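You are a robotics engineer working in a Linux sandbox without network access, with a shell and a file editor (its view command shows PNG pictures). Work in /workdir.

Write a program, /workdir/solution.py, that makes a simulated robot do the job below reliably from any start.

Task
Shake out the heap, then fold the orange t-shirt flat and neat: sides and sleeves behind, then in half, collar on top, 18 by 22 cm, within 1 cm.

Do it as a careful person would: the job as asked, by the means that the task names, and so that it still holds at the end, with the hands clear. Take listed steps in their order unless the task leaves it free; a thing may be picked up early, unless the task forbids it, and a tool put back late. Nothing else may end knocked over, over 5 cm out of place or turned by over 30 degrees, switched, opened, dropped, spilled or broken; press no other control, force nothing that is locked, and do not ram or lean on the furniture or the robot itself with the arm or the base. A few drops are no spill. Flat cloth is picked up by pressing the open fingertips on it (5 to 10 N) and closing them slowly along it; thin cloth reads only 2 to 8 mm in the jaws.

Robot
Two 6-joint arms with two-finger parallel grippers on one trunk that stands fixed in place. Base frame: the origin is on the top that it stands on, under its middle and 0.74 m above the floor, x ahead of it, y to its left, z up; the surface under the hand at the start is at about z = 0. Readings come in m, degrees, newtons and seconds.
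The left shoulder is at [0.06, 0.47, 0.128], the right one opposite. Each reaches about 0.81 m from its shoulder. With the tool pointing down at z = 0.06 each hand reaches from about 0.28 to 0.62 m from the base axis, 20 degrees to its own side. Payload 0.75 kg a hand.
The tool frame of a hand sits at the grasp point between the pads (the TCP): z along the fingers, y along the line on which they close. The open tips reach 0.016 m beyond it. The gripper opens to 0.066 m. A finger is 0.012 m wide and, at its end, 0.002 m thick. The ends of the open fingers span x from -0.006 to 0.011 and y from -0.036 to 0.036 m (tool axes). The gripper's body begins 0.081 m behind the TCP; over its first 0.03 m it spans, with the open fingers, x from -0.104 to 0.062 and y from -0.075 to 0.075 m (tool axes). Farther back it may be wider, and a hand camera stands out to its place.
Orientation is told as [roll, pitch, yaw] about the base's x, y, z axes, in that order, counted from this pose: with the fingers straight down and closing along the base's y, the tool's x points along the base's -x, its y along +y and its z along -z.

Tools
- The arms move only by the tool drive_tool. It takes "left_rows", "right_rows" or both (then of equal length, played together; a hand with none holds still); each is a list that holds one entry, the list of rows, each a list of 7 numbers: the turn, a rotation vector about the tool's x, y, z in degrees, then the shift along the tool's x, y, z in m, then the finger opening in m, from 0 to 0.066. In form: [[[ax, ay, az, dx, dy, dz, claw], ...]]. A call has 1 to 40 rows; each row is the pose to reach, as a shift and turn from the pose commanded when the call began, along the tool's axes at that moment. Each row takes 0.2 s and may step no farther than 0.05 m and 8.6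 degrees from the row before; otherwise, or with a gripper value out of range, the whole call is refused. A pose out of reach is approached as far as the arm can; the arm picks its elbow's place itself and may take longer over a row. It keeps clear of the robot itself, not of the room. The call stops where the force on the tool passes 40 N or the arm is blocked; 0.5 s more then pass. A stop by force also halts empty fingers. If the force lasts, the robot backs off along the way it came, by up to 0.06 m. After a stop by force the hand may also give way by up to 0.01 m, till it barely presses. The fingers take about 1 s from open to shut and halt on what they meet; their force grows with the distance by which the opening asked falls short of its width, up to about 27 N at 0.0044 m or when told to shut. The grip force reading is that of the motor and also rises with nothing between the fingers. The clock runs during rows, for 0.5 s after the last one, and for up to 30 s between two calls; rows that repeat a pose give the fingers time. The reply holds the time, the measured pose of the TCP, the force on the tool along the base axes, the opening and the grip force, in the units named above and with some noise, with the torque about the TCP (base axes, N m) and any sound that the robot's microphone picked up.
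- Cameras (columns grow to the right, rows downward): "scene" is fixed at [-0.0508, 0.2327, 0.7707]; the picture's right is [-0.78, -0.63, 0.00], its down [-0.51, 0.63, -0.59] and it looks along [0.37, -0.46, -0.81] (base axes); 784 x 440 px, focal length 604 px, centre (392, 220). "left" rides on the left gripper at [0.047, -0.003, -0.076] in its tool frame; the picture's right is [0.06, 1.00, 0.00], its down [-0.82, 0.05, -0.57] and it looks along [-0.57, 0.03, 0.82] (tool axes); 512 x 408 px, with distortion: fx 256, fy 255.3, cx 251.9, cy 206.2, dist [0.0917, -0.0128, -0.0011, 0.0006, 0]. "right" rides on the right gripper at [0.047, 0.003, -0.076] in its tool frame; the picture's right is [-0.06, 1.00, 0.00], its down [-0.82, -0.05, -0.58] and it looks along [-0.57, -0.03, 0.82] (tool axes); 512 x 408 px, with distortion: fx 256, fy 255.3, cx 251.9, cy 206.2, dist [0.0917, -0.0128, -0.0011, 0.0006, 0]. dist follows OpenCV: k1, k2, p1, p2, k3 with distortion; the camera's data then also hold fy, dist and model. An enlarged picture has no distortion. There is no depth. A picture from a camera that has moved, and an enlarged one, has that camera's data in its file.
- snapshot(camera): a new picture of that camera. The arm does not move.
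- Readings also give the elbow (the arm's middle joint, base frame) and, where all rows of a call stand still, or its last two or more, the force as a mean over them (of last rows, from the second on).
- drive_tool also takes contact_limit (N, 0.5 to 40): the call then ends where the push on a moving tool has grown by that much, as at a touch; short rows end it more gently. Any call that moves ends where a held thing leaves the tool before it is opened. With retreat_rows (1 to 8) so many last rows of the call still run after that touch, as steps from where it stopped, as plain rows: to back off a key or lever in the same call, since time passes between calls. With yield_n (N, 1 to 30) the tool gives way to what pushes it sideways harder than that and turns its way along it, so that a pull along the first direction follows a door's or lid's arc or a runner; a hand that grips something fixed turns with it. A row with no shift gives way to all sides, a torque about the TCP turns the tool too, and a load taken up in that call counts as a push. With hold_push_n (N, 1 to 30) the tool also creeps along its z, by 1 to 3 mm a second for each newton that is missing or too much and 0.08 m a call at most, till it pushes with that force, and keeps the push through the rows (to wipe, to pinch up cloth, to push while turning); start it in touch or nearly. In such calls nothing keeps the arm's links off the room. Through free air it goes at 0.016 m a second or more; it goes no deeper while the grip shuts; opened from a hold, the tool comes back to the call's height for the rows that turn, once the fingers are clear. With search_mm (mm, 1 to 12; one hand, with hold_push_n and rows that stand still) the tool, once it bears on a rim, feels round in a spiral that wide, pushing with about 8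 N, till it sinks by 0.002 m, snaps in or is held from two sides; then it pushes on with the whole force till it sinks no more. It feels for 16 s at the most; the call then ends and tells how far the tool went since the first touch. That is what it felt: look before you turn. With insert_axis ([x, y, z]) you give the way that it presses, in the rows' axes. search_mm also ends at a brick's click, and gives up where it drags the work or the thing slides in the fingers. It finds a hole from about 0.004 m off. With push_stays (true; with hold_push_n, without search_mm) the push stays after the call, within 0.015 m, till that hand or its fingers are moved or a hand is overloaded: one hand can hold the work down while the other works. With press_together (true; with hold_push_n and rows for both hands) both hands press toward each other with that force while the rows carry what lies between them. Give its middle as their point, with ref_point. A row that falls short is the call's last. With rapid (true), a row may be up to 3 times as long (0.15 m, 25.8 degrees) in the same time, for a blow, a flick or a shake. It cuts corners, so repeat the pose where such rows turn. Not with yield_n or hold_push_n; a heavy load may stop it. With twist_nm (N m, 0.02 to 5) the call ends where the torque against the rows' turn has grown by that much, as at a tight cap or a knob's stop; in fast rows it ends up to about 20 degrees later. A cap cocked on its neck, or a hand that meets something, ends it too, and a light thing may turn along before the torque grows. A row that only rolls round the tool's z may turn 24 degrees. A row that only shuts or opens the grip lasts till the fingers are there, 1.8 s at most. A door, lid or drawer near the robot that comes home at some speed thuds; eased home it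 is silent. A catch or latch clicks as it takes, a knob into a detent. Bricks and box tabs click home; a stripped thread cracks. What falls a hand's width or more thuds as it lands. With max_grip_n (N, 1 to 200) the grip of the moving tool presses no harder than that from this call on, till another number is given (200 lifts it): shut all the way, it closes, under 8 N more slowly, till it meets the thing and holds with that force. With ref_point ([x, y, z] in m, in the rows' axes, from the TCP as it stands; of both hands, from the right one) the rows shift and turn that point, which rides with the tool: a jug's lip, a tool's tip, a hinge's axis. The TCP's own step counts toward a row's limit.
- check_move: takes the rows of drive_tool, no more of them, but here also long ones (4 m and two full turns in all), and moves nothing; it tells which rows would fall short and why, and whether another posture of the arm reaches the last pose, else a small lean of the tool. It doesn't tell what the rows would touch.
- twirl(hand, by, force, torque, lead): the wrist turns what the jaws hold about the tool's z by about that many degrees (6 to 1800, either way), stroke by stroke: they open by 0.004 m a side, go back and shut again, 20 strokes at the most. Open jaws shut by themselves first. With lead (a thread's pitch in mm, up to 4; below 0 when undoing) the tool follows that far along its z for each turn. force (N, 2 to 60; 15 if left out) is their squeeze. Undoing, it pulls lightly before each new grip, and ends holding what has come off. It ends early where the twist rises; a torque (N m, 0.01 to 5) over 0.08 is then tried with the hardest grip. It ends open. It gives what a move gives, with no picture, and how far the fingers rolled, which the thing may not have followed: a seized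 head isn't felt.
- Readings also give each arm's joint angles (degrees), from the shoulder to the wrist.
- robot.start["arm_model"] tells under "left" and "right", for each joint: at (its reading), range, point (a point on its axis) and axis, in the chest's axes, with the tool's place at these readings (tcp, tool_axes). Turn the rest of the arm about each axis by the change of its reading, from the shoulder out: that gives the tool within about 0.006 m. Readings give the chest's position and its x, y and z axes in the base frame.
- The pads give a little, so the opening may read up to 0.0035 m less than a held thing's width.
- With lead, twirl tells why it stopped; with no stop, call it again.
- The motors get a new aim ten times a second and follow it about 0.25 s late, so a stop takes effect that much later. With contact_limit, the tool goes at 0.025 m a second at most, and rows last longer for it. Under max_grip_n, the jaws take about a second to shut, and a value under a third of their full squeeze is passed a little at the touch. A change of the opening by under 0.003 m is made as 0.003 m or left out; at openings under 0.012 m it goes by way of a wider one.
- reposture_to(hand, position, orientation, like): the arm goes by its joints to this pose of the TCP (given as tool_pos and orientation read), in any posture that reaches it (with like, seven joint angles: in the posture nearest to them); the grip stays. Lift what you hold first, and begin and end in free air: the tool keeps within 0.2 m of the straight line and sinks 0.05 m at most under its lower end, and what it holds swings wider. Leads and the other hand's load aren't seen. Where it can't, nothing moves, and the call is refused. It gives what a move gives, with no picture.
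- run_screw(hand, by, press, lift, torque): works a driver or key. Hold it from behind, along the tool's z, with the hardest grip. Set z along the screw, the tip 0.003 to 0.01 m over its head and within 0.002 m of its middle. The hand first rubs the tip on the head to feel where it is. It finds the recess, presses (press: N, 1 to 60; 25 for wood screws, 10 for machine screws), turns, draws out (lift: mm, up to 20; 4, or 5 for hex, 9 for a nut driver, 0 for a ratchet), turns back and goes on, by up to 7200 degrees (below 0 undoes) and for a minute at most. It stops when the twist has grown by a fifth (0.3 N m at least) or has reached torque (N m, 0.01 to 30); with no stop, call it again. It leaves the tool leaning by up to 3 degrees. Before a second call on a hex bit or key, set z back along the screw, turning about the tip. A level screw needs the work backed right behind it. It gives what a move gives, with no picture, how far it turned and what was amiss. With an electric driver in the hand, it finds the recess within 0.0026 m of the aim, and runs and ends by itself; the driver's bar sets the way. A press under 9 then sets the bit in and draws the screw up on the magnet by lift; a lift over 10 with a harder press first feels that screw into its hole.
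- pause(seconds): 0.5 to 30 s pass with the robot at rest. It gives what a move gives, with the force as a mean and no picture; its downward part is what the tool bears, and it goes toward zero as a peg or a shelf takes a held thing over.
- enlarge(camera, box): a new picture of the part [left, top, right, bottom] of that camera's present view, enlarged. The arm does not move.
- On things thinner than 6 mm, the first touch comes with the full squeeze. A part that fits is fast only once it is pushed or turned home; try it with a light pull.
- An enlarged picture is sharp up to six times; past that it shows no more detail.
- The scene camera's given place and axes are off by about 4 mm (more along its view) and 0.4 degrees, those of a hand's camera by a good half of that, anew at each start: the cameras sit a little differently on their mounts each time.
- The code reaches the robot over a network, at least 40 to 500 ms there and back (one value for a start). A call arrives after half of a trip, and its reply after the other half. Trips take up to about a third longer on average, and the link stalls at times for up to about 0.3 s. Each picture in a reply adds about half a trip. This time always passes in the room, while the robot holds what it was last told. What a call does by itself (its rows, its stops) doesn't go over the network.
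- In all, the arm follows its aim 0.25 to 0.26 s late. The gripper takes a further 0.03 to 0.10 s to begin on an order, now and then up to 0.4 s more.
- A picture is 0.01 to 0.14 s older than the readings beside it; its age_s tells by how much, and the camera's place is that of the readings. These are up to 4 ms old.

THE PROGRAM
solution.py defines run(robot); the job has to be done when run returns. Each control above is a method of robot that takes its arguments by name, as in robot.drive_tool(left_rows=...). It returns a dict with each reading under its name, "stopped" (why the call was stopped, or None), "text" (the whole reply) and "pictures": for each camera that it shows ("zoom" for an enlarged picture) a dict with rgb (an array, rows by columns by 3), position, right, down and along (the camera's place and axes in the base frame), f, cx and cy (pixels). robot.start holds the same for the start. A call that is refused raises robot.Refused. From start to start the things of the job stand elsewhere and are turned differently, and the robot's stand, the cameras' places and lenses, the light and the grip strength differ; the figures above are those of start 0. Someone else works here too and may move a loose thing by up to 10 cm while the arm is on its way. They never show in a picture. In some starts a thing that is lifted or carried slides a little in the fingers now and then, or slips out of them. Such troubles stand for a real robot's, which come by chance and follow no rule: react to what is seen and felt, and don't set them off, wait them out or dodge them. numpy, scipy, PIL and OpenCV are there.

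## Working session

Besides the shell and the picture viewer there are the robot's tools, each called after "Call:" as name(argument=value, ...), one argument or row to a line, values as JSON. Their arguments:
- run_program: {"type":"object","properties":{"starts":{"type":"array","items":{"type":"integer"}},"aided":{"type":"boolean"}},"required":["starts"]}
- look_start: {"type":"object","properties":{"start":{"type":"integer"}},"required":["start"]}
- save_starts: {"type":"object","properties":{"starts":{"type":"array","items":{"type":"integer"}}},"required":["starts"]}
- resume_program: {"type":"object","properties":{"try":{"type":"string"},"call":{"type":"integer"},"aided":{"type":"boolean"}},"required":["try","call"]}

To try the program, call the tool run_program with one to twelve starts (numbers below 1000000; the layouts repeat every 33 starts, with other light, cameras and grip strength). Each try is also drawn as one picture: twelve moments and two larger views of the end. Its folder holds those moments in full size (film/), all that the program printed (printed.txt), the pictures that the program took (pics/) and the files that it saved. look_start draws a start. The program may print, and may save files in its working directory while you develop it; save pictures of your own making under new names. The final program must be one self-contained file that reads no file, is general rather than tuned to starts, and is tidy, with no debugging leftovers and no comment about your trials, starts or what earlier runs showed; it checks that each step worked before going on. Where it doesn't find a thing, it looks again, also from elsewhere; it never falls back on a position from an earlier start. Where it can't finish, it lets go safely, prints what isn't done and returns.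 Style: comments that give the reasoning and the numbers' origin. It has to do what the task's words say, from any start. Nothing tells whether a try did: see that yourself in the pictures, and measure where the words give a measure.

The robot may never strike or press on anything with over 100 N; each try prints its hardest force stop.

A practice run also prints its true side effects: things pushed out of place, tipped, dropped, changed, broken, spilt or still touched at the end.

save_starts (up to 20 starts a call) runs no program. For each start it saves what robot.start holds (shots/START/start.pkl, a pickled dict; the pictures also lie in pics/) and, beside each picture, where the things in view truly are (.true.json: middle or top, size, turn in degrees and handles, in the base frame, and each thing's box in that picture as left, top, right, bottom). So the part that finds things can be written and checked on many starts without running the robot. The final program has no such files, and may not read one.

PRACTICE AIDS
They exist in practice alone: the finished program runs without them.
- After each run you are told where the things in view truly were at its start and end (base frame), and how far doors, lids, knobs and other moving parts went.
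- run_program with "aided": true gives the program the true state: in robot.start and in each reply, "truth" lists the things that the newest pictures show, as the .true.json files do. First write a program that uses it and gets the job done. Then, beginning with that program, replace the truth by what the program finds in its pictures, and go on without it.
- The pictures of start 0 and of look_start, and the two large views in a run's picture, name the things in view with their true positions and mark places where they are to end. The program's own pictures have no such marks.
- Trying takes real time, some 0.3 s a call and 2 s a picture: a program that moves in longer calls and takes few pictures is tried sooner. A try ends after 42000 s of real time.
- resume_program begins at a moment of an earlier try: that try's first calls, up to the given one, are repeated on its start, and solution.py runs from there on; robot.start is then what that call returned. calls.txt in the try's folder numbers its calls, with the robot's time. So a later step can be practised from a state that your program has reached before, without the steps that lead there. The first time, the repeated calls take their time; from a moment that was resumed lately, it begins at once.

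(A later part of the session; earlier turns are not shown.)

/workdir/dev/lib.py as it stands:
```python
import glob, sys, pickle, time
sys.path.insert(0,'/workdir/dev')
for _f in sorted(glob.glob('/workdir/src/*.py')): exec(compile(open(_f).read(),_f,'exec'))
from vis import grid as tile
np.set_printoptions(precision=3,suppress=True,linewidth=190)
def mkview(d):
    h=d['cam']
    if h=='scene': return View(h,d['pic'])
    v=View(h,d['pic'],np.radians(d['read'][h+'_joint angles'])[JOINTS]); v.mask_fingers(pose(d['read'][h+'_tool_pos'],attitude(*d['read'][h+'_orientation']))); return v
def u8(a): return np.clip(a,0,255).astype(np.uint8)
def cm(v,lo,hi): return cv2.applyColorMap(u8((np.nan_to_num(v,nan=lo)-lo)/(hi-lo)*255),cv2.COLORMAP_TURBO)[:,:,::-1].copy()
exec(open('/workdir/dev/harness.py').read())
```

```bash
cd /workdir; cat src/c_move.py
```

```text
# ---------------------------------------------------------------- moving

FIRM = 0.0017                             # a pinch that reads less holds only the tip of a pleat


class OutOfReach(Exception):
    """A planned path has a pose that an arm cannot take; nothing has moved."""


class Hands:
    """Both arms. Takes true poses, and keeps the joint angles last commanded, as rows start there."""

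    def __init__(self, robot):
        self.robot, self.state = robot, robot.start
        self.arms = {side: Arm(robot.start, side) for side in SIDES}
        self.aim = {side: self.joints(side) for side in SIDES}
        self.opening = {side: WIDE for side in SIDES}
        self.unsure = set(SIDES)                # the hands whose commanded pose is only guessed

    def joints(self, side):
        return np.radians(self.state[f"{side}_joint angles"])[JOINTS]

    def read(self, side):
        return pose(self.state[f"{side}_tool_pos"], attitude(*self.state[f"{side}_orientation"]))

    def where(self, side):
        arm, q = self.arms[side], self.joints(side)
        return arm.true_pose(q) @ np.linalg.inv(arm.read_pose(q)) @ self.read(side)

    def aimed(self, side):
        return self.arms[side].true_pose(self.aim[side])

    def holds(self, side, least=0.0008):
        """Shut on nothing, the jaws read 0; a pinch of the shirt reads 2 mm or more."""
        return self.opening[side] == 0 and self.state[f"{side}_width"] > least

    def drive(self, paths, **options):
        """Plays lists of (joint angles, opening). Returns False if they were cut short."""
        for first in range(0, len(next(iter(paths.values()))), 40):
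            rows = {}
            for side, path in paths.items():
                arm, path = self.arms[side], path[first:first + 40]
                back = np.linalg.inv(arm.read_pose(self.aim[side]))
                steps = [(back @ arm.read_pose(q), opening) for q, opening in path]
                rows[f"{side}_rows"] = [[[*np.degrees(rotation_vector(T[:3, :3])).tolist(), *T[:3, 3].tolist(), float(opening)]
                                         for T, opening in steps]]
                self.aim[side], self.opening[side] = path[-1]
            self.state = self.robot.drive_tool(**rows, **options)
            if self.state["stopped"] or "as far as the arm can" in self.state["text"]:
                self.aim.update({side: self.joints(side) for side in paths})
                self.unsure |= set(paths)
                return False
        return True

    def lines(self, routes, pace=0.04, turn=8.0):
        """Rows along straight legs; routes has for each hand as many (pose, opening) as there are legs."""
        paths = {side: [] for side in routes}
        q = {side: self.aim[side] for side in routes}
        for leg in zip(*routes.values()):
            legs = {side: (self.arms[side].true_pose(q[side]), *end) for side, end in zip(routes, leg)}
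            count = max(1, max(int(np.ceil(max(np.divide(gap(A, B), (pace, turn))) - 0.01)) for A, B, _ in legs.values()))
            for k in range(count):
                ends = {side: self.arms[side].solve(between(A, B, (k + 1) / count), q[side]) for side, (A, B, _) in legs.items()}
                for side, steps in self.steps(q, ends, 1.15 * pace, turn + 0.3).items():
                    paths[side] += [(step, legs[side][2]) for step in steps]
                q = ends
        return paths

    def steps(self, starts, ends, pace, turn):
        """Even steps of the joints, as few as keep each row within that length and turn."""
        if any(q is None for q in ends.values()):
            raise OutOfReach()
        for count in range(1, 120):
            paths = {side: np.linspace(starts[side], q, count + 1) for side, q in ends.items()}
            poses = [[self.arms[side].read_pose(q) for q in path] for side, path in paths.items()]
            if all(np.less(gap(A, B), (pace, turn)).all() for path in poses for A, B in zip(path, path[1:])):
                break
        return {side: path[1:] for side, path in paths.items()}

    def follow(self, routes, pace=0.04, turn=8.0, **options):
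        return self.drive(self.lines(routes, pace, turn), **options)

    def home_in(self, goals, opening):
        """One more leg, aimed past the goals by as much as the soft joints now fall short."""
        short = {side: np.clip(tips(self.aimed(side)) - tips(self.where(side)), -0.012, 0.012) for side in goals}
        return self.follow({side: [(shifted(T, short[side]), opening)] for side, T in goals.items()}, 0.025)

    def travel(self, goals, opening=WIDE, true=True):
        """Through free air by the joints, which stay in range all the way; a last row lets them settle."""
        ends = {side: self.arms[side].reach(goal, true) for side, goal in goals.items()}
        paths = self.steps(self.aim, ends, 0.048, 8.3)
        return self.drive({side: [(q, opening) for q in (*path, path[-1])] for side, path in paths.items()})

    def nearest(self, side, goal):
        """The pose that the arm takes for goal, with whatever lean it needs."""
        q = self.arms[side].reach(goal)
        if q is None:
            raise OutOfReach()
        return self.arms[side].true_pose(q)

    def place(self, side, position, orientation):
        """Goes to a pose as read, whatever was commanded before."""
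        q = self.arms[side].reach(pose(position, attitude(*orientation)), true=False)
        self.state = self.robot.reposture_to(hand=side, position=list(position), orientation=list(orientation),
                                             like=np.insert(np.degrees(q), 2, 0.0).tolist())
        self.aim[side] = self.joints(side) if self.state["stopped"] else q
        if not self.state["stopped"]:
            self.unsure.discard(side)

    def shut(self, slides):
        """Closes the jaws over a second while each tool slides so far; True if all then hold cloth well."""
        self.follow({side: [(shifted(self.aimed(side), share * np.r_[slide, 0.0]), (1 - share) * self.opening[side])
                            for share in (0.2, 0.4, 0.6, 0.8, 1.0, 1.0, 1.0)] for side, slide in slides.items()},
                    max_grip_n=25)
        for _ in range(4):                      # the gripper is sometimes late
            if all(not self.holds(side) or self.state[f"{side}_finger_force"] > 6 for side in slides):
                break
            self.follow({side: [(self.aimed(side), 0.0)] * 2 for side in slides})
        return all(self.holds(side, FIRM) for side in slides)

    def let_go(self, sides, opening=0.03, ease=0.0):
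        """Opens only so far that the fingers push no cloth aside, easing off by so much; then rises."""
        self.follow({side: [(shifted(self.aimed(side), ease * UP), opening)] for side in sides})
        self.follow({side: [(shifted(self.aimed(side), 0.09 * UP), opening)] for side in sides}, 0.03)

    def view(self, camera):
        picture = self.robot.snapshot(camera=camera)["pictures"][camera]
        if camera == "scene":
            return View(camera, picture)
        view = View(camera, picture, self.joints(camera))
        view.mask_fingers(self.read(camera), self.state[f"{camera}_width"])
        return view


def across(v):
    """The level direction a quarter turn to the left of v."""
    return np.array([-v[1], v[0]])


def grip(xy, height, facing, lean=(0.0, 0.0)):
    """The tool's pose with the middle of its fingertips at that place and height.

    The camera looks toward facing, and the jaws close across that. The fingers point down, then
    lean toward the direction of lean by its length in degrees.
    """
    y = np.r_[across(unit(facing)), 0.0]
    R = rotation(np.radians([lean[1], -lean[0], 0.0])) @ np.array([np.cross(y, -UP), y, -UP]).T
    return pose(np.r_[xy, height] - TIP * R[:, 2], R)


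def apart(A, B):
    """Whether the grippers' bodies, by their stated extents, keep 0.01 m from each other at these poses."""
    corners = np.array([(x, y, z, 1.0) for x in (-0.104, 0.062) for y in (-0.075, 0.075) for z in (-0.081, -0.111)])
    ways = [unit(np.r_[way[:2], 0.0]) for way in (tips(A) - tips(B), A[:3, 0], A[:3, 1], B[:3, 0], B[:3, 1])]
    a, b = ((corners @ T.T)[:, :3] @ np.transpose(ways) for T in (A, B))
    return np.maximum(a.min(0) - b.max(0), b.min(0) - a.max(0)).max() > 0.01


def turned(v, degrees):
    return np.cos(np.radians(degrees)) * v + np.sin(np.radians(degrees)) * across(v)


def swing(a, b, height, landing, facing, leans, yaw=0.0):
    """Poses that turn cloth over from a to b like a page, going from one lean to the other.

    The way rises steeply, so that the cloth hangs, and sinks at 35 degrees, so that it stays taut.
    Slack let down from above would bunch, and leave the crease to chance.
    """
    way = np.linalg.norm(b - a)
    return [grip(a + t * (b - a), min(0.02 + 2 * t * way, height, landing + 0.7 * (1 - t) * way),
                 turned(facing, t * yaw), (1 - t) * leans[0] + t * leans[1])
            for t in (0.02, 0.1, 0.25, 0.45, 0.65, 0.8, 0.92, 1.0)]
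```

```bash
cd /workdir; cat src/d_see.py src/e_eyes.py src/f_shape.py
```

```text
# ---------------------------------------------------------------- seeing the shirt

MAP = Grid(0.002, (0.03, 0.60), (-0.402, 0.402))
CLOTH = 0.004                             # the height of the shirt's edge over the table
POLE = 0.045                              # the radius of the trunk's foot


def grown(mask, metres):
    return cv2.dilate(mask.astype(np.uint8), disc(metres / MAP.cell)) > 0


def shrunk(mask, metres):
    return ~grown(~mask, metres)


def opened(mask, metres):
    """Without the parts narrower than twice that."""
    return grown(shrunk(mask, metres), metres)


def closed(mask, metres):
    """With the gaps narrower than twice that filled."""
    count = round(metres / MAP.cell) + 1
    return shrunk(grown(np.pad(mask, count), metres), metres)[count:-count, count:-count]


def largest(mask):
    labels, count = ndimage.label(mask)
    return labels == 1 + np.argmax(np.bincount(labels.ravel())[1:]) if count else mask


def hull(mask):
    filled = np.zeros(mask.shape, np.uint8)
    if mask.any():
        cv2.fillConvexPoly(filled, cv2.convexHull(cv2.findNonZero(mask.astype(np.uint8))), 1)
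    return filled > 0


def wood_levels(colour, free):
    """The wood's colour, carried on smoothly under the shirt; None if too little wood shows."""
    colour, free = colour[1::3, 1::3], free[1::3, 1::3]
    x, y = np.moveaxis(MAP.xy[1::3, 1::3] - [0.3, 0.0], -1, 0)
    terms = np.dstack([np.ones(x.shape), x, y, x * x, x * y, y * y])
    if free.sum() < 150:
        return None

    def trend(values, wood):
        return terms @ np.linalg.solve(terms[wood].T @ terms[wood] + np.diag([0, 0.1, 0.1, 0.02, 0.02, 0.02]),
                                       terms[wood].T @ values[wood])

    # The shirt has less blue than the wood, so the palest cells are wood.
    yellow = colour[..., 0]
    wood = free & (yellow < np.percentile(yellow[free], 20) + 0.13)
    for _ in range(4):
        over = yellow - trend(yellow, wood)
        wood = free & (over < 0.08) & (over > -0.25)
        if wood.sum() < 50:
            return None
    smooth = trend(colour, wood)
    smooth += blur((colour - smooth) * wood[..., None], 4) / (blur(wood, 4)[..., None] + 0.02)
    return cv2.resize(smooth.astype(np.float32), MAP.shape[::-1])


def shirt_score(view, near, height=CLOTH):
    """For each cell 0 on wood, about 1 on the shirt and nan where hidden; and where it is white."""
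    rgb, clear = view.on_table(MAP, height)
    r, g, b = np.moveaxis(blur(np.log(rgb + 3), 0.6), -1, 0)
    colour = np.dstack([g - b, r - g, g])
    grey = grown(shrunk(r - b < 0.2, 0.004), 0.010)
    wood = wood_levels(colour, clear & ~grey & ~near)
    if wood is None:
        return np.full(MAP.shape, np.nan, np.float32), np.zeros(MAP.shape, bool)
    yellow, red, light = np.moveaxis(colour - wood, -1, 0)
    # log(green / blue) is 0.33 higher on the shirt, less where glare pales both. In strong light
    # the shirt's red and green reach the picture's ceiling: it is then brighter and less red.
    blown = 1.3 * np.clip(-red, 0, 0.15) * np.clip(light / 0.08, 0, 1)
    blown += near * np.clip(light - 0.05, 0, 0.18) * np.clip((0.10 - red) / 0.06, 0, 1)
    blown *= np.clip((np.exp(r) - 225) / 20, 0, 1)
    score = (np.maximum(yellow, 0) + blown) / np.clip(0.9 * wood[..., 0], 0.2, 0.33)
    white = clear & (r - b < 0.3) & (yellow + red < -0.15) & (light > -0.05)
    return np.where(clear & ~grey, score, np.nan).astype(np.float32), white


def relief(views):
    """The cloth's height in each cell: that at which the views agree best on its mottled weave."""
    heights, middle = np.arange(-0.002, 0.056, 0.002), 0.012
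    maps = [np.dstack(texture(*view.on_table(MAP, middle), MAP.cell)) for view in views]
    agreement = []
    for height in heights:
        total, squares, count = np.zeros((3, *MAP.shape), np.float32)
        for view, layers in zip(views, maps):
            # From one height to another, a view's map grows about the spot under its camera.
            scale = (view.true[2, 3] - height) / (view.true[2, 3] - middle)
            warp = np.c_[scale * np.eye(2), (1 - scale) * MAP.index(view.true[:2, 3])[::-1]]
            detail, weight = cv2.split(cv2.warpAffine(layers, warp, MAP.shape[::-1]))
            total, squares, count = total + detail, squares + detail ** 2, count + weight
        agreement.append(blur((total ** 2 - squares) / np.maximum(count * (count - 1), 1), 0.005 / MAP.cell))
    weight = np.exp((np.array(agreement) - np.max(agreement, 0)) / 0.01)
    return cv2.medianBlur((np.tensordot(heights, weight, 1) / weight.sum(0)).astype(np.float32), 5)


def steepness(views):
    """How sharply the colour changes from cell to cell: under 0.03 on wood, over 0.05 at the shirt's rim."""
    total, count = 0.0, 0.0
    for view in views:
        rgb, clear = view.on_table(MAP, CLOTH)
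        r, g, b = np.moveaxis(blur(np.log(rgb + 3), 0.8), -1, 0)
        clear = shrunk(clear & ~shrunk(r - b < 0.2, 0.004), 0.008)
        total = total + clear * sum(np.hypot(*np.gradient(layer)) for layer in (g - b, r - g, 0.3 * g))
        count = count + clear
    return total / np.maximum(count, 1)


class Sight:
    """The shirt's footprint and height from several views.

    A single view smears what is high over the table behind it, so a cell counts as shirt only if
    two views in three show it so. Each round finds what the rim encloses; the next keeps that out
    of the wood's model, and in the end the shirt is looked for there alone.
    """

    def __init__(self, views):
        near, steep = np.zeros(MAP.shape, bool), steepness(views)
        rim = opened(steep > max(0.036, 1.5 * np.median(steep)), 0.002)
        foot = np.linalg.norm(MAP.xy, axis=2) < POLE + 0.015
        for number in range(3):
            scores, white = map(np.array, zip(*(shirt_score(view, hull(near) if number == 1 else near) for view in views)))
            seen = np.isfinite(scores).sum(0)
            ranked = np.sort(np.nan_to_num(scores, nan=9.0), 0)
            self.score = np.where(seen >= 2, np.take_along_axis(ranked, seen[None] // 3, 0)[0], 0.0)
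            if number < 2:
                sure = largest(opened(self.score > 0.6, 0.004))
                near = opened(ndimage.binary_fill_holes(closed(rim | sure | foot, 0.004)) & ~foot, 0.006)
                near = grown(ndimage.binary_propagation(sure & near, mask=near), 0.004)
        # A blurred edge lies where the score is half of what the cloth beside it has.
        level = np.clip(0.5 * cv2.dilate(blur(self.score, 1.0), disc(0.008 / MAP.cell)), 0.22, 0.6)
        cloth = largest(closed(opened(near & (self.score > level), 0.004), 0.006))
        self.white = opened(white.sum(0) >= np.maximum(2, seen), 0.004) & near & closed(cloth, 0.05)
        self.mask = ndimage.binary_fill_holes(cloth | (grown(self.white, 0.012) & closed(cloth, 0.05)))
        self.near, self.area = near, self.mask.sum() * MAP.cell ** 2
        self.height = relief(views) * self.mask


class Eyes:
    """Surveys of the table with both hands' cameras and the scene camera."""

    # Places and orientations of the left hand, mirrored for the right: as high as the wrist's range
    # allows, and such that the fingers hide another part of the table each time.
    STANDS = [((0.20, 0.30, 0.355), (0, 6, -70)), ((0.20, 0.14, 0.38), (-20, 12, 0)),
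              ((0.33, 0.13, 0.31), (-15, 10, 0)), ((0.42, 0.17, 0.27), (0, 0, -115))]

    def __init__(self, hands):
        self.hands, self.calibration, self.calibrated = hands, Calibration(hands.arms), False

    def stand(self, number, side, aside=0.0):
        position, orientation = self.STANDS[number]
        return (np.add(position, (0, aside, 0)) * (1, SIGN[side], 1),
                np.multiply(orientation, (SIGN[side], 1, SIGN[side])))

    def go(self, number, aside=0.0):
        goals = {side: self.stand(number, side, aside) for side in SIDES}
        self.hands.travel({side: pose(p, attitude(*o)) for side, (p, o) in goals.items()}, true=False)
        for side in sorted(self.hands.unsure):
            self.hands.place(side, *goals[side])

    def look(self):
        """Surveys the table; if that shows no shirt, again from farther out to the sides."""
        for aside in (0.0, 0.05, 0.10):
            self.views = []
            for number in range(len(self.STANDS)):
                self.go(number, aside)
                self.views += [self.hands.view(camera) for camera in SIDES + ("scene",) * (number == 0)]
            self.matches = self.calibration.update(self.views, not self.calibrated or aside > 0)
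            self.calibrated, self.sight = True, Sight(self.views)
            if self.sight.area > 0.012:         # less than half of what the heap covers
                return self.sight
        raise Unfinished("the shirt is not to be seen")

    def moved(self):
        """Whether the scene camera now shows the shirt elsewhere than at the last look.

        The arms' shadows change its colours, but the fine detail of its rim, seams and weave
        matches best unshifted unless it has moved.
        """
        then, now = next(view for view in self.views if view.camera == "scene"), self.hands.view("scene")
        now.true, span = then.true, round(0.12 / MAP.cell)
        old, new = (texture(*view.on_table(MAP, CLOTH), MAP.cell)[0] for view in (then, now))
        match = cv2.matchTemplate(np.pad(new, span), old * grown(self.sight.mask, 0.004), cv2.TM_CCORR)
        shift = np.subtract(np.unravel_index(match.argmax(), match.shape), span) * MAP.cell
        return np.linalg.norm(shift) > 0.007


# ---------------------------------------------------------------- the shirt's shape

def outline(mask):
    rim = max(cv2.findContours(mask.astype(np.uint8), cv2.RETR_EXTERNAL, cv2.CHAIN_APPROX_NONE)[0], key=len)
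    return MAP.place(rim[:, 0, ::-1])


def far_ends(sight, toward=None):
    """For each hand a spot just inside an end of the outline, and the way outward.

    The ends are the two farthest apart, or else those farthest along toward and its mirror image.
    """
    rim, cells = outline(sight.mask), MAP.xy[sight.mask]
    if toward is None:
        apart = np.linalg.norm(rim[:, None] - rim[None], axis=2)
        ends = sorted(rim[list(np.unravel_index(apart.argmax(), apart.shape))], key=lambda end: -end[1])
    else:
        ends = [rim[np.argmax(rim @ np.multiply(toward, (1, SIGN[side])))] for side in SIDES]
    found = {}
    for side, end in zip(SIDES, ends):
        outward = SIGN[side] * unit(ends[0] - ends[1])
        tip = ((end - cells) @ outward < 0.03) & (np.linalg.norm(cells - end, axis=1) < 0.05)
        found[side] = cells[tip].mean(0), outward
    return found


def line_fit(t, values):
    """Slope and intercept of a line through most of the points."""
    weight = np.ones(len(t))
    for _ in range(5):
        line = np.polyfit(t, values, 1, w=weight)
        weight = 1 / np.hypot(1, (values - np.polyval(line, t)) / 0.003)
    return line


class Layout:
    """Coordinates on a shirt whose hem lies away from the robot, folded or not.

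    u runs from the hem toward the collar, v from midway between the sides to the robot's left.
    The sides' edges below the sleeves give the direction. `crooked` is how far those edges and
    the hem are from three sides of a rectangle.
    """

    def __init__(self, sight):
        self.sight, self.points = sight, MAP.xy[sight.mask]
        rim = outline(sight.mask)
        left, right = (rim[np.argmax(rim @ [1.0, 0.5 * SIGN[side]])] for side in SIDES)
        self.set_axes((left + right) / 2, across(unit(left - right + [0.0, 1e-6])))
        us, shares = np.arange(0.03, 0.18, 0.004), np.linspace(-0.8, 0.8, 15)
        for _ in range(3):
            lines = np.array([line_fit(us, SIGN[side] * self.edge(side, us)) for side in SIDES])
            self.half = np.polyval(lines[0] - lines[1], us.mean()) / 2
            slope, middle = lines.mean(0)
            hem = np.median(self.hem(middle + shares * self.half))
            self.set_axes(self.xy(hem, middle), unit(self.u + slope * self.v))
        self.length = self.cells[:, 0].max()
        errors = [self.edge(side, us) - self.half for side in SIDES] + [self.hem(shares * self.half)]
        self.crooked = max(np.percentile(np.abs(error), 85) for error in errors)

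    def set_axes(self, origin, u):
        self.origin, self.u, self.v = origin, u, -across(u)
        self.cells = self.uv(self.points)

    def align(self, side, half):
        """Lays the axes along the edge of that side, half inside it: the body's middle, with the other side folded."""
        us = np.arange(0.03, 0.20, 0.004)
        slope, edge = line_fit(us, SIGN[side] * self.edge(side, us))
        self.set_axes(self.xy(0.0, edge - SIGN[side] * half), unit(self.u + slope * self.v))

    def uv(self, xy):
        return (xy - self.origin) @ np.array([self.u, self.v]).T

    def xy(self, u, v):
        return self.origin + np.multiply.outer(u, self.u) + np.multiply.outer(v, self.v)

    def extent(self, axis, sign, places):
        """How far the cloth goes along one axis, at these places on the other; 0 where there is none."""
        found = [sign * self.cells[np.abs(self.cells[:, 1 - axis] - place) < 0.002, axis] for place in np.ravel(places)]
        return np.reshape([f.max() + MAP.cell / 4 if len(f) else 0.0 for f in found], np.shape(places))

    def edge(self, side, u):
        return self.extent(1, SIGN[side], u)

    def top(self, v):
        return self.extent(0, 1, v)

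    def hem(self, v):
        return -self.extent(0, -1, v)

    def overhang(self, side):
        """How far anything sticks out beyond the line of that side."""
        return (SIGN[side] * self.cells[:, 1]).max() - self.half

    def size(self):
        """Width and length: midway between the mean extents and the smallest rectangle round it all."""
        us, vs = np.linspace(0.15, 0.85, 15) * self.length, np.linspace(-0.75, 0.75, 15) * self.half
        means = np.mean(self.edge("left", us) + self.edge("right", us)), np.mean(self.top(vs) - self.hem(vs))
        _, sides, turn = cv2.minAreaRect(self.cells.astype(np.float32))
        return (np.add(means, sides[::-1] if abs(np.cos(np.radians(turn))) > 0.707 else sides)) / 2

    def shows_front(self):
        """The front's white print covers about 25 cm2 on the middle line; glare whitens the sleeves."""
        return (np.abs(self.uv(MAP.xy[self.sight.white])[:, 1]) < 0.04).sum() * MAP.cell ** 2 > 0.001

    def cuff(self, side):
        """The outer corner of a sleeve, as u and distance from the middle."""
        cells = self.cells[self.cells[:, 0] > 0.18] * [1.0, SIGN[side]]
        reach = cells @ [0.25, 1.0]
        return cells[reach > reach.max() - 0.004].mean(0)

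    def seam(self, side, v):
        """The u at which a turned-down shoulder begins at that distance from the middle, or None.

        Its seam stands as a roll 0.03 m wide and 0.01 m above the body, and slopes by about 0.55.
        """
        us, vs = np.arange(0.06, self.length - 0.03, 0.002), v + np.linspace(-0.012, 0.024, 10)
        heights = MAP.at(self.sight.height, self.xy(*np.broadcast_arrays(us[None], SIGN[side] * vs[:, None])))
        raised = np.clip(heights - np.median(heights[:, :25]), 0, 0.01)
        # The first step up on the way from the hem counts, so raised cloth already passed is a penalty.
        steps = ndimage.correlate1d(raised, np.repeat([-0.1, 0.1], 10), axis=1, mode="nearest")
        steps -= np.cumsum(raised, 1) / 50
        if np.median(steps.max(1)) < 0.003:
            return None
        return np.median(us[steps.argmax(1)] - 0.55 * (vs - v))
```

```bash
cd /workdir; cat dev/harness.py dev/watch.py dev/brief.sh dev/dry.py dev/segcmp.py; diff /tmp/old_d_see.py src/d_see.py
```

```text
# development only: logging proxy, state for resuming, pictures
import os, re, time, pickle, warnings, traceback
warnings.simplefilter('ignore')
np.set_printoptions(precision=3,suppress=True,linewidth=220)
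START=int(re.search(r'start(\d+)',os.getcwd()).group(1)) if re.search(r'start(\d+)',os.getcwd()) else -1
def log(*a):
    with open('log.txt','a') as f: print(*a,file=f)
class Proxy:
    def __init__(s,robot):
        s._r=robot; s.start=robot.start; s.Refused=robot.Refused; s.n=0; s.hands=None; s.eyes=None; s.truth=robot.start.get('truth'); s.T0=time.time(); s.arm_start=robot.start
    def __getattr__(s,name):
        f=getattr(s._r,name)
        def call(**kw):
            t0=time.time(); r=f(**kw); s.n+=1
            if r.get('truth'): s.truth=r['truth']
            if 'left_tool_pos' in r:
                h=s.hands; opts={k:v for k,v in kw.items() if not k.endswith('_rows')}
                n=max([len(v[0]) for k,v in kw.items() if k.endswith('_rows')]+[0])
                log(f"#{s.n} {name} rows={n} {opts if name=='drive_tool' else ''} t={r['time']} real={time.time()-t0:.0f}/{time.time()-s.T0:.0f} stopped={r['stopped']}", *[l[:150] for l in r['text'].split('\n') if 'reach' in l or 'sound' in l][:2])
                if h is not None:
                    old=h.state; h.state=r
                    for side in SIDES:
                        if name!='drive_tool' or side+'_rows' in kw:
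                            log(f"    {side[0]} tips {tips(h.where(side))*1000} off {((tips(h.where(side))-tips(h.aimed(side)))*1000).round(1)} F {r[side+'_force']} w {r[side+'_width']} {r[side+'_finger_force']} lag {np.degrees(h.aim[side]-h.joints(side)).round(1)}")
                    h.state=old
                    with open('moves.pkl','ab') as g: pickle.dump((s.n,kw,{k:v for k,v in r.items() if k!='pictures'},dict(h.aim)),g)
                    if s.eyes is not None:
                        os.makedirs('state',exist_ok=True); c=s.eyes.calibration
                        pickle.dump(dict(start={k:v for k,v in s.arm_start.items() if k!='pictures'},state={k:v for k,v in r.items() if k!='pictures'},aim=h.aim,opening=h.opening,mean=c.mean,information=c.information,calibrated=s.eyes.calibrated),open(f'state/{s.n}.pkl','wb'))
            return r
        return call
def setup(robot,resume=None):
    P=Proxy(robot)
    if 'arm_model' not in robot.start:
        st=pickle.load(open(f'/workdir/runs/{resume[0]}/state/{resume[1]}.pkl','rb')); P.start=P.arm_start=st['start']; P.n=resume[1]
    hands=Hands(P); eyes=Eyes(hands); P.hands=hands; P.eyes=eyes
    if 'arm_model' not in robot.start:
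        hands.state,hands.aim,hands.opening=st['state'],st['aim'],st['opening']
        c=eyes.calibration; c.mean,c.information,eyes.calibrated=st['mean'],st['information'],st['calibrated']
        for side,arm in hands.arms.items(): arm.offset=c.mean[c.FIRST[side]:c.FIRST[side]+6].copy()
    return P,hands,eyes
def fused(views,grid=None,height=None):
    grid=grid or MAP
    st=np.array([np.where(u[...,None],r*(150/np.median(v.rgb[::4,::4,1])),np.nan) for v in views for r,u in [v.on_table(grid,CLOTH if height is None else height)]])
    st[np.broadcast_to((redness(st)<0.12)[...,None]&(st[...,1:2]<150),st.shape)]=np.nan
    return np.clip(np.nan_to_num(np.nanmedian(st,0))*0.9,0,255).astype(np.uint8)
def keep(P,eyes,sight,tag,marks=()):
    name=f'look{P.n:03d}_{tag}'
    pickle.dump(dict(views=[dict(v.__dict__,rgb=cv2.imencode('.png',v.rgb)[1],clear=cv2.imencode('.png',v.clear)[1]) for v in eyes.views],truth=P.truth),open(name+'.pkl','wb'))
    im=fused(eyes.views).copy()
    c,_=cv2.findContours(sight.mask.astype(np.uint8),cv2.RETR_EXTERNAL,cv2.CHAIN_APPROX_NONE)
    for k in c: im[k[::3,0,1],k[::3,0,0]]=(0,0,255)
    for x in (0.1,0.2,0.3,0.4,0.5):
        for y in (-0.3,-0.2,-0.1,0,0.1,0.2,0.3):
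            r,cc=MAP.index((x,y)).round().astype(int); im[r,cc-1:cc+2]=im[r-1:r+2,cc]=(0,90,0)
    for m in marks: cv2.circle(im,tuple(MAP.index(m[:2]).round().astype(int)[::-1].tolist()),3,(0,255,0),1)
    if P.truth:
        t=P.truth[0]
        for m in list(t['own_corners'])+[t['neck']]: cv2.circle(im,tuple(MAP.index(m[:2]).round().astype(int)[::-1].tolist()),2,(255,0,255),-1)
        log('   truth',{k:t[k] for k in t if k not in('name','box')})
    cv2.putText(im,f"{START} {name} {'open' if P.truth and P.truth[0].get('lies_open') else ''}",(3,12),0,0.45,(0,0,0))
    cv2.imwrite(name+'.png',im[:,:,::-1]); log(f'   {name} area {sight.area:.4f} matches {eyes.matches} offsets',*[np.degrees(a.offset).round(1) for a in eyes.hands.arms.values()])
def load_look(path):
    d=pickle.load(open(path,'rb')); vs=[]
    for e in d['views']:
        v=View.__new__(View); v.__dict__=dict(e,rgb=cv2.imdecode(e['rgb'],-1),clear=cv2.imdecode(e['clear'],-1)); vs.append(v)
    return vs,d['truth']

def spy(obj,name,tag):
    f=getattr(obj,name)
    def g(*a,**k):
        r=f(*a,**k); log(tag,r,[obj.state[s+'_width'] for s in SIDES] if hasattr(obj,'state') else ''); return r
    setattr(obj,name,g)
def watch(P,hands,eyes,job):
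    spy(hands,'shut','PINCH'); spy(eyes,'moved','MOVED'); spy(job.folder,'carry','CARRY')
    f=job.choose
    def choose(sight):
        step='fail'
        try:
            step=f(sight); return step
        finally:
            tag='fail' if step=='fail' else 'end' if step is None else step[0].__name__+(step[2][0] if len(step)>2 and isinstance(step[2],str) else '')
            keep(P,eyes,sight,tag)
            try:
                F=Layout(sight); us=np.arange(0.02,0.42,0.04)
                log('STEP',tag,f'half {F.half:.3f} len {F.length:.3f} crooked {F.crooked:.3f} at',F.origin,f'turn {np.degrees(np.arcsin(F.u[1])):.1f} over',*[round(F.overhang(s),3) for s in SIDES],'size',F.size(),'white',int(sight.white.sum()),'rect',np.array(sorted(cv2.minAreaRect(F.points.astype(np.float32))[1])))
                log('EDGES',*[(F.edge(s,us)*1000).round().astype(int) for s in SIDES],'top',(F.top(np.linspace(0.07,-0.07,5))*1000).round().astype(int),'hem',(F.hem(np.linspace(0.07,-0.07,5))*1000).round().astype(int))
            except Exception: log(traceback.format_exc())
    job.choose=choose
#!/bin/bash
r=$1; shift; for s in "$@"; do echo -n "== $s "; grep -E "^(PINCH|MOVED|CARRY|STEP|\{|SAY)" runs/${r}_start$s/log.txt | sed -e "s/'//g" | awk '/^MOVED/{if($2=="True")printf "MOVED "; next} /^PINCH/{if($2=="False")printf "EMPTY%s%s ",$3,$4; next} /^CARRY/{if($2=="False")printf "CF "; next} /^STEP/{gsub(/\[ */,"["); gsub(/ +\]/,"]"); printf "%s(%s %s %s,%s %s°) ",$2,$4,$6,$10,$11,$13; if($2=="end"||$2=="fail")printf "RECT %s %s",$(NF-1),$NF; next} {print}' | sed -e 's/0\.\([0-9]\)/.\1/g; s/shake_out/SH/g; s/open_collar/O/g; s/spread_sleeves/C/g; s/pull_shoulders/S/g; s/pull_hem/H/g; s/fold_side/F/g; s/fold_half/HALF/g'; echo; done
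# dry run of an experiment: a fake robot that checks row limits; looks come from saved files
import sys,os; sys.path.insert(0,'/workdir/dev')
from lib import *
os.chdir('/workdir'); exec(open('dev/watch.py').read()); exec(open(sys.argv[1]).read()); files=[os.path.abspath(f) for f in sys.argv[2:]]; os.chdir('/tmp')
st=pickle.load(open('/workdir/runs/012_start5/state/33.pkl','rb'))
class Fake:
    start=st['start']; Refused=RuntimeError; rows=0
    def reply(s):
        r=dict(st['state'],stopped=None,text='')
        for side in SIDES:
            q=s.hands.aim[side]; r[side+'_joint angles']=np.insert(np.degrees(q),2,0); r[side+"_width"]=max(s.hands.opening[side],0.004); r[side+"_finger_force"]=20
        return r
    def reposture_to(s,**k): return s.reply()
    def drive_tool(s,**k):
        lim=3 if k.get('rapid') else 1
        for n,v in k.items():
            if n.endswith('_rows'):
                Ts=[np.eye(4)]+[pose(r[3:6],rotation(np.radians(r[:3]))) for r in v[0]]; g=np.array([gap(a,b) for a,b in zip(Ts,Ts[1:])]).max(0)
                assert g[0]<0.05*lim and g[1]<8.6*lim and len(v[0])<=40,(g,len(v[0]))
        s.rows+=len(v[0]) if n.endswith('_rows') else 0
        return s.reply()
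def get(f):
    if f.endswith(".sight"): s=Sight.__new__(Sight); s.__dict__=pickle.load(open(f,"rb")); return s
    return Sight(load_look(f)[0])
sights={f:get(f) for f in set(files)}
for START in (0,3,5):
    fk=Fake(); it=iter(files)
    def setup(robot,resume=None):
        hands=Hands(fk); fk.hands=hands; eyes=Eyes(hands)
        def look():
            for k in range(4): eyes.go(k)
            return sights[next(it)]
        eyes.look=look; eyes.moved=lambda:0.0; return fk,hands,eyes
    keep=lambda *a:None; log=lambda *a:print(*a) if START==0 and a[0]=="STEP" else None
    t0=time.time()
    try: run(fk); print(START,'ok',fk.rows,round(time.time()-t0,1))
    except Exception: print(START,traceback.format_exc()[-700:])
import sys; sys.path.insert(0,'/workdir/dev')
from lib import *
# segcmp.py old_source files...: the looks whose masks differ most
New=Sight; relief=lambda v:np.zeros(MAP.shape); g=dict(globals()); exec(open(sys.argv[1]).read(),g); g['relief']=relief; Old=g['Sight']; R=[]; D=[]
for f in sys.argv[2:]:
    vs,t=load_look(f); a,b=Old(vs),New(vs); d=opened(a.mask^b.mask,0.002).sum()
    if t:
        for m in t[0]['corners']:
            if m[2]<0.012: D.append([float(MAP.at((lambda sd:(sd-0.5*np.sign(sd))*2)(ndimage.distance_transform_edt(s.mask)-ndimage.distance_transform_edt(~s.mask)),np.array(m[:2])[None])[0]) for s in (a,b)])
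    im=fused(vs).copy()
    for m,c in ((b.near,(90,90,90)),(a.mask,(255,0,0)),(b.mask,(0,0,255))):
        for k in cv2.findContours(m.astype(np.uint8),cv2.RETR_EXTERNAL,cv2.CHAIN_APPROX_NONE)[0]: im[k[:,0,1],k[:,0,0]]=c
    im=im[:,66:336].copy(); cv2.putText(im,f[5:-4].replace('start','').replace('look','')+f' {d}',(3,280),0,0.4,(0,0,0)); R.append((d,im))
R.sort(key=lambda r:-r[0]); tile([r[1] for r in R[:12]],6); print(len(R),np.percentile(D,[1,5,25,50,75,95,99],axis=0).T)
79a80
>     blown *= np.clip((np.exp(r) - 225) / 20, 0, 1)
```

```bash
cd /workdir; rm -f /tmp/m.png; time python3 dev/segcmp.py /tmp/old_d_see.py runs/021_start38/look*.pkl runs/020_start2{5,6}/look*.pkl runs/021_start4{0,6}/look*.pkl
```

```text
45 [[-13.671 -11.496  -5.325  -1.828   0.927   4.761   8.043]
 [-14.531 -11.496  -5.942  -2.      0.707   4.561   7.019]]
real	1m50.970s
user	2m3.402s
sys	0m8.885s
```

View /tmp/m.png

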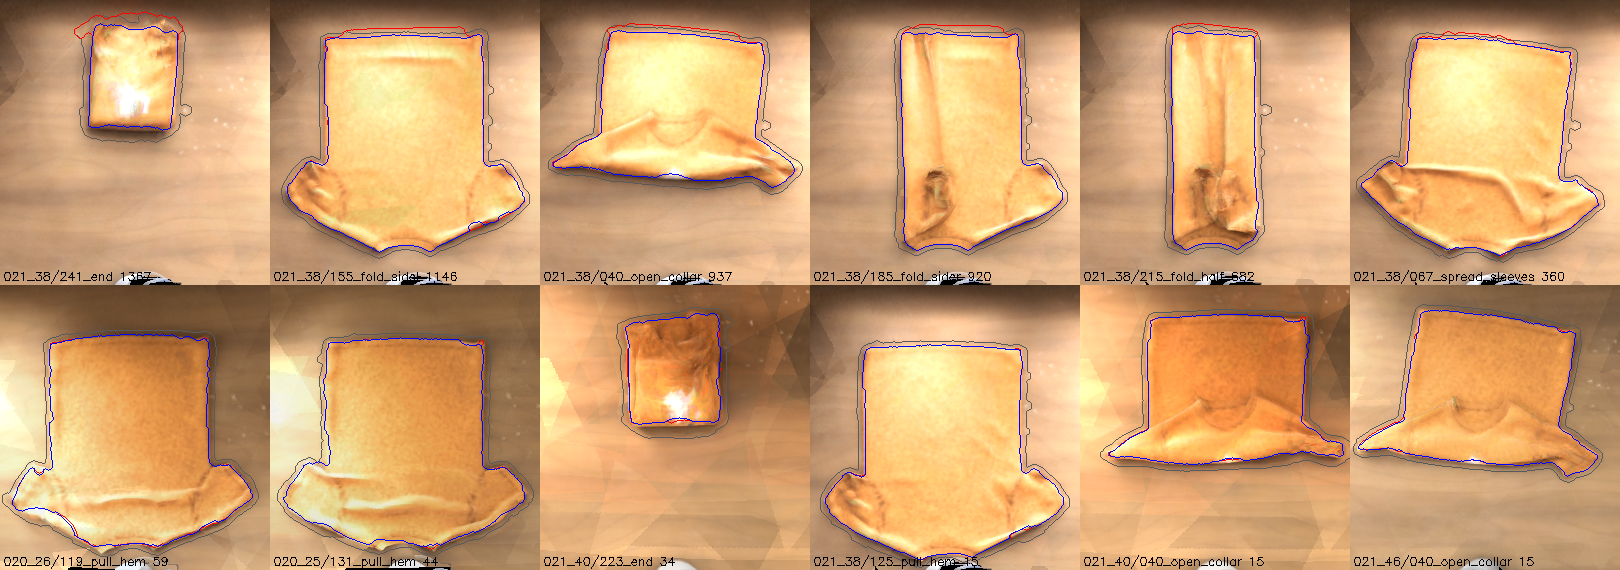

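```bash
cd /workdir; cat dev/tops.py dev/edges.py dev/halfan.py dev/hemview.py; rm -f /tmp/m.png; python3 dev/tops.py end 5 6 021_36 021_38 021_39 021_40 021_41 021_42 021_43 021_44 021_45 021_46 021_47 021_48
```

```text
import sys; sys.path.insert(0,'/workdir/dev')
from lib import *
# tops.py tag views cols run_start...
ims=[]
for n in sys.argv[4:]:
    r,s=n.split('_'); fs=sorted(glob.glob(f'runs/{r}_start{s}/look*{sys.argv[1]}*.pkl'))
    if not fs: continue
    vs,t=load_look(fs[-1]); c=np.array(t[0]['corners'])[:,:2].mean(0) if t else np.array([0.42,0.0])
    for k in sys.argv[2].split(','):
        g=Grid(0.0009,(c[0]-0.14,c[0]+0.14),(c[1]-0.12,c[1]+0.12)); rgb,u=vs[int(k)].on_table(g,0.025); im=u8(rgb*(150/np.median(rgb[...,1])))
        L=im[...,1].astype(np.float32); im=u8(im*0.9+(1.0*(L-blur(L,0.012/g.cell)))[...,None])
        if t: cv2.circle(im,tuple(g.index(t[0]['neck'][:2]).round().astype(int)[::-1].tolist()),3,(255,0,255),-1)
        cv2.putText(im,n+(f" z{t[0]['top_z']*1000:.0f}" if t else ''),(3,12),0,0.45,(0,0,0)); ims.append(im)
tile(ims,int(sys.argv[3]))
import sys,re,numpy as np
np.set_printoptions(linewidth=220,suppress=True,precision=3)
for s in sys.argv[2:]:
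    L=open(f'runs/{sys.argv[1]}_start{s}/log.txt').read().split('\n'); seen={}
    for i,l in enumerate(L):
        if l.startswith('STEP'):
            tag=l.split()[1]; a=[np.array(x.split(),float) for x in re.findall(r'\[(.*?)\]',L[i+1])]
            tr=next((eval(x.strip()[6:]) for x in L[i-3:i] if x.strip().startswith('truth')),None)
            seen.setdefault(tag,(a,l,tr))
    out=f'{s:>3}'
    if 'fold_sider' in seen: a,_,tr=seen['fold_sider']; out+=' first '+' '.join(f'{x:3.0f}' for x in np.r_[a[0][:6]+a[1][:6]-158,a[0][6:10]+a[1][:6].mean()-158])+f" z{tr['top_z']*1000:.0f}" if tr else ''
    if 'fold_half' in seen: a,_,tr=seen['fold_half']; out+=' | strip '+' '.join(f'{x:3.0f}' for x in (a[0]+a[1])[:10])+(f" z{tr['top_z']*1000:.0f}" if tr else '')
    if 'end' in seen:
        a,l,tr=seen['end']; out+=' | end '+' '.join(f'{x:3.0f}' for x in (a[0]+a[1])[:5])+' len '+' '.join(f'{x:3.0f}' for x in a[2]-a[3])
        if tr:
            c=np.array(tr['corners'])[:,:2]; out+=' true '+' '.join(f'{x*1000:.0f}' for x in np.linalg.norm(c-np.roll(c,-1,0),axis=1))+f" z{tr['top_z']*1000:.0f}"
    print(out)
import sys,re; sys.path.insert(0,'/workdir/dev')
from lib import *
for n in sys.argv[1:]:
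    r,s=n.split('_'); txt=open(f'runs/{r}_start{s}/log.txt').read()
    i=txt.rfind('STEP fold_half'); j=txt.rfind('STEP end')
    if j<0: continue
    tr=[eval(re.findall(r'truth (\{.*\})',txt[:k])[-1]) for k in (i,j)]
    calls=re.findall(r'#(\d+) drive_tool rows=(\d+) (\{.*?\}).*\n +l tips \[(.*?)\].* w (\S+) .*\n +r tips \[(.*?)\].* w (\S+) ',txt[i:j])
    k=next(a for a,c in enumerate(calls) if 'max_grip' in c[2]); 
    P=lambda c:(np.array(c[3].split(),float),np.array(c[5].split(),float))
    last=max(a for a,c in enumerate(calls) if float(c[4])<0.02 and float(c[6])<0.02)
    hem=[np.array(t['own_corners'])[:2,0].mean()*1000 for t in tr]; c=np.array(tr[1]['corners'])[:,0]*1000; crease=np.sort(c)[:2].mean()
    a,b=P(calls[k]),P(calls[last])
    print(n,f'hem {hem[0]:.0f}->{hem[1]:.0f} ({hem[1]-hem[0]:+.0f}) neck0 {tr[0]["neck"][0]*1000:.0f} neck1 {tr[1]["neck"][0]*1000:.0f} crease {crease:.0f} len {hem[1]-crease:.0f} pinch x {a[0][0]:.0f} {a[1][0]:.0f} z {a[0][2]:.0f} {a[1][2]:.0f} land x {b[0][0]:.0f} {b[1][0]:.0f} z {b[0][2]:.0f} {b[1][2]:.0f} mid {(a[0][0]+a[1][0]+b[0][0]+b[1][0])/4:.0f} crease-mid {crease-(a[0][0]+a[1][0]+b[0][0]+b[1][0])/4:.0f} w',*[f'{float(calls[q][4])*1000:.1f}/{float(calls[q][6])*1000:.1f}' for q in (k,last)])
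import sys; sys.path.insert(0,'/workdir/dev')
from lib import *
# hemview.py tag view cols x0 x1 y0 y1 run_start...
ims=[]; x0,x1,y0,y1=map(float,sys.argv[4:8]); cols=int(sys.argv[3])
for n in sys.argv[8:]:
    r,s=n.split('_'); fs=sorted(glob.glob(f'runs/{r}_start{s}/look*{sys.argv[1]}*.pkl'))
    if not fs: continue
    vs,t=load_look(fs[-1])
    for k in sys.argv[2].split(','):
        g=Grid((y1-y0)*cols/1600,(x0,x1),(y0,y1)); rgb,u=vs[int(k)].on_table(g,0.008); im=u8(rgb*(140/np.median(rgb[...,1])))
        L=im[...,1].astype(np.float32); im=u8(im*0.9+(1.0*(L-blur(L,0.012/g.cell)))[...,None])
        if t:
            for m in t[0]['own_corners']: cv2.circle(im,tuple(g.index(m[:2]).round().astype(int)[::-1].tolist()),3,(255,0,255),-1)
        for y in np.arange(-0.2,0.2,0.05): cv2.circle(im,tuple(g.index((x1-0.005,y)).round().astype(int)[::-1].tolist()),2,(0,90,0),-1)
        cv2.putText(im,n,(3,24),0,0.45,(0,0,0)); ims.append(im)
tile(ims,cols)
```

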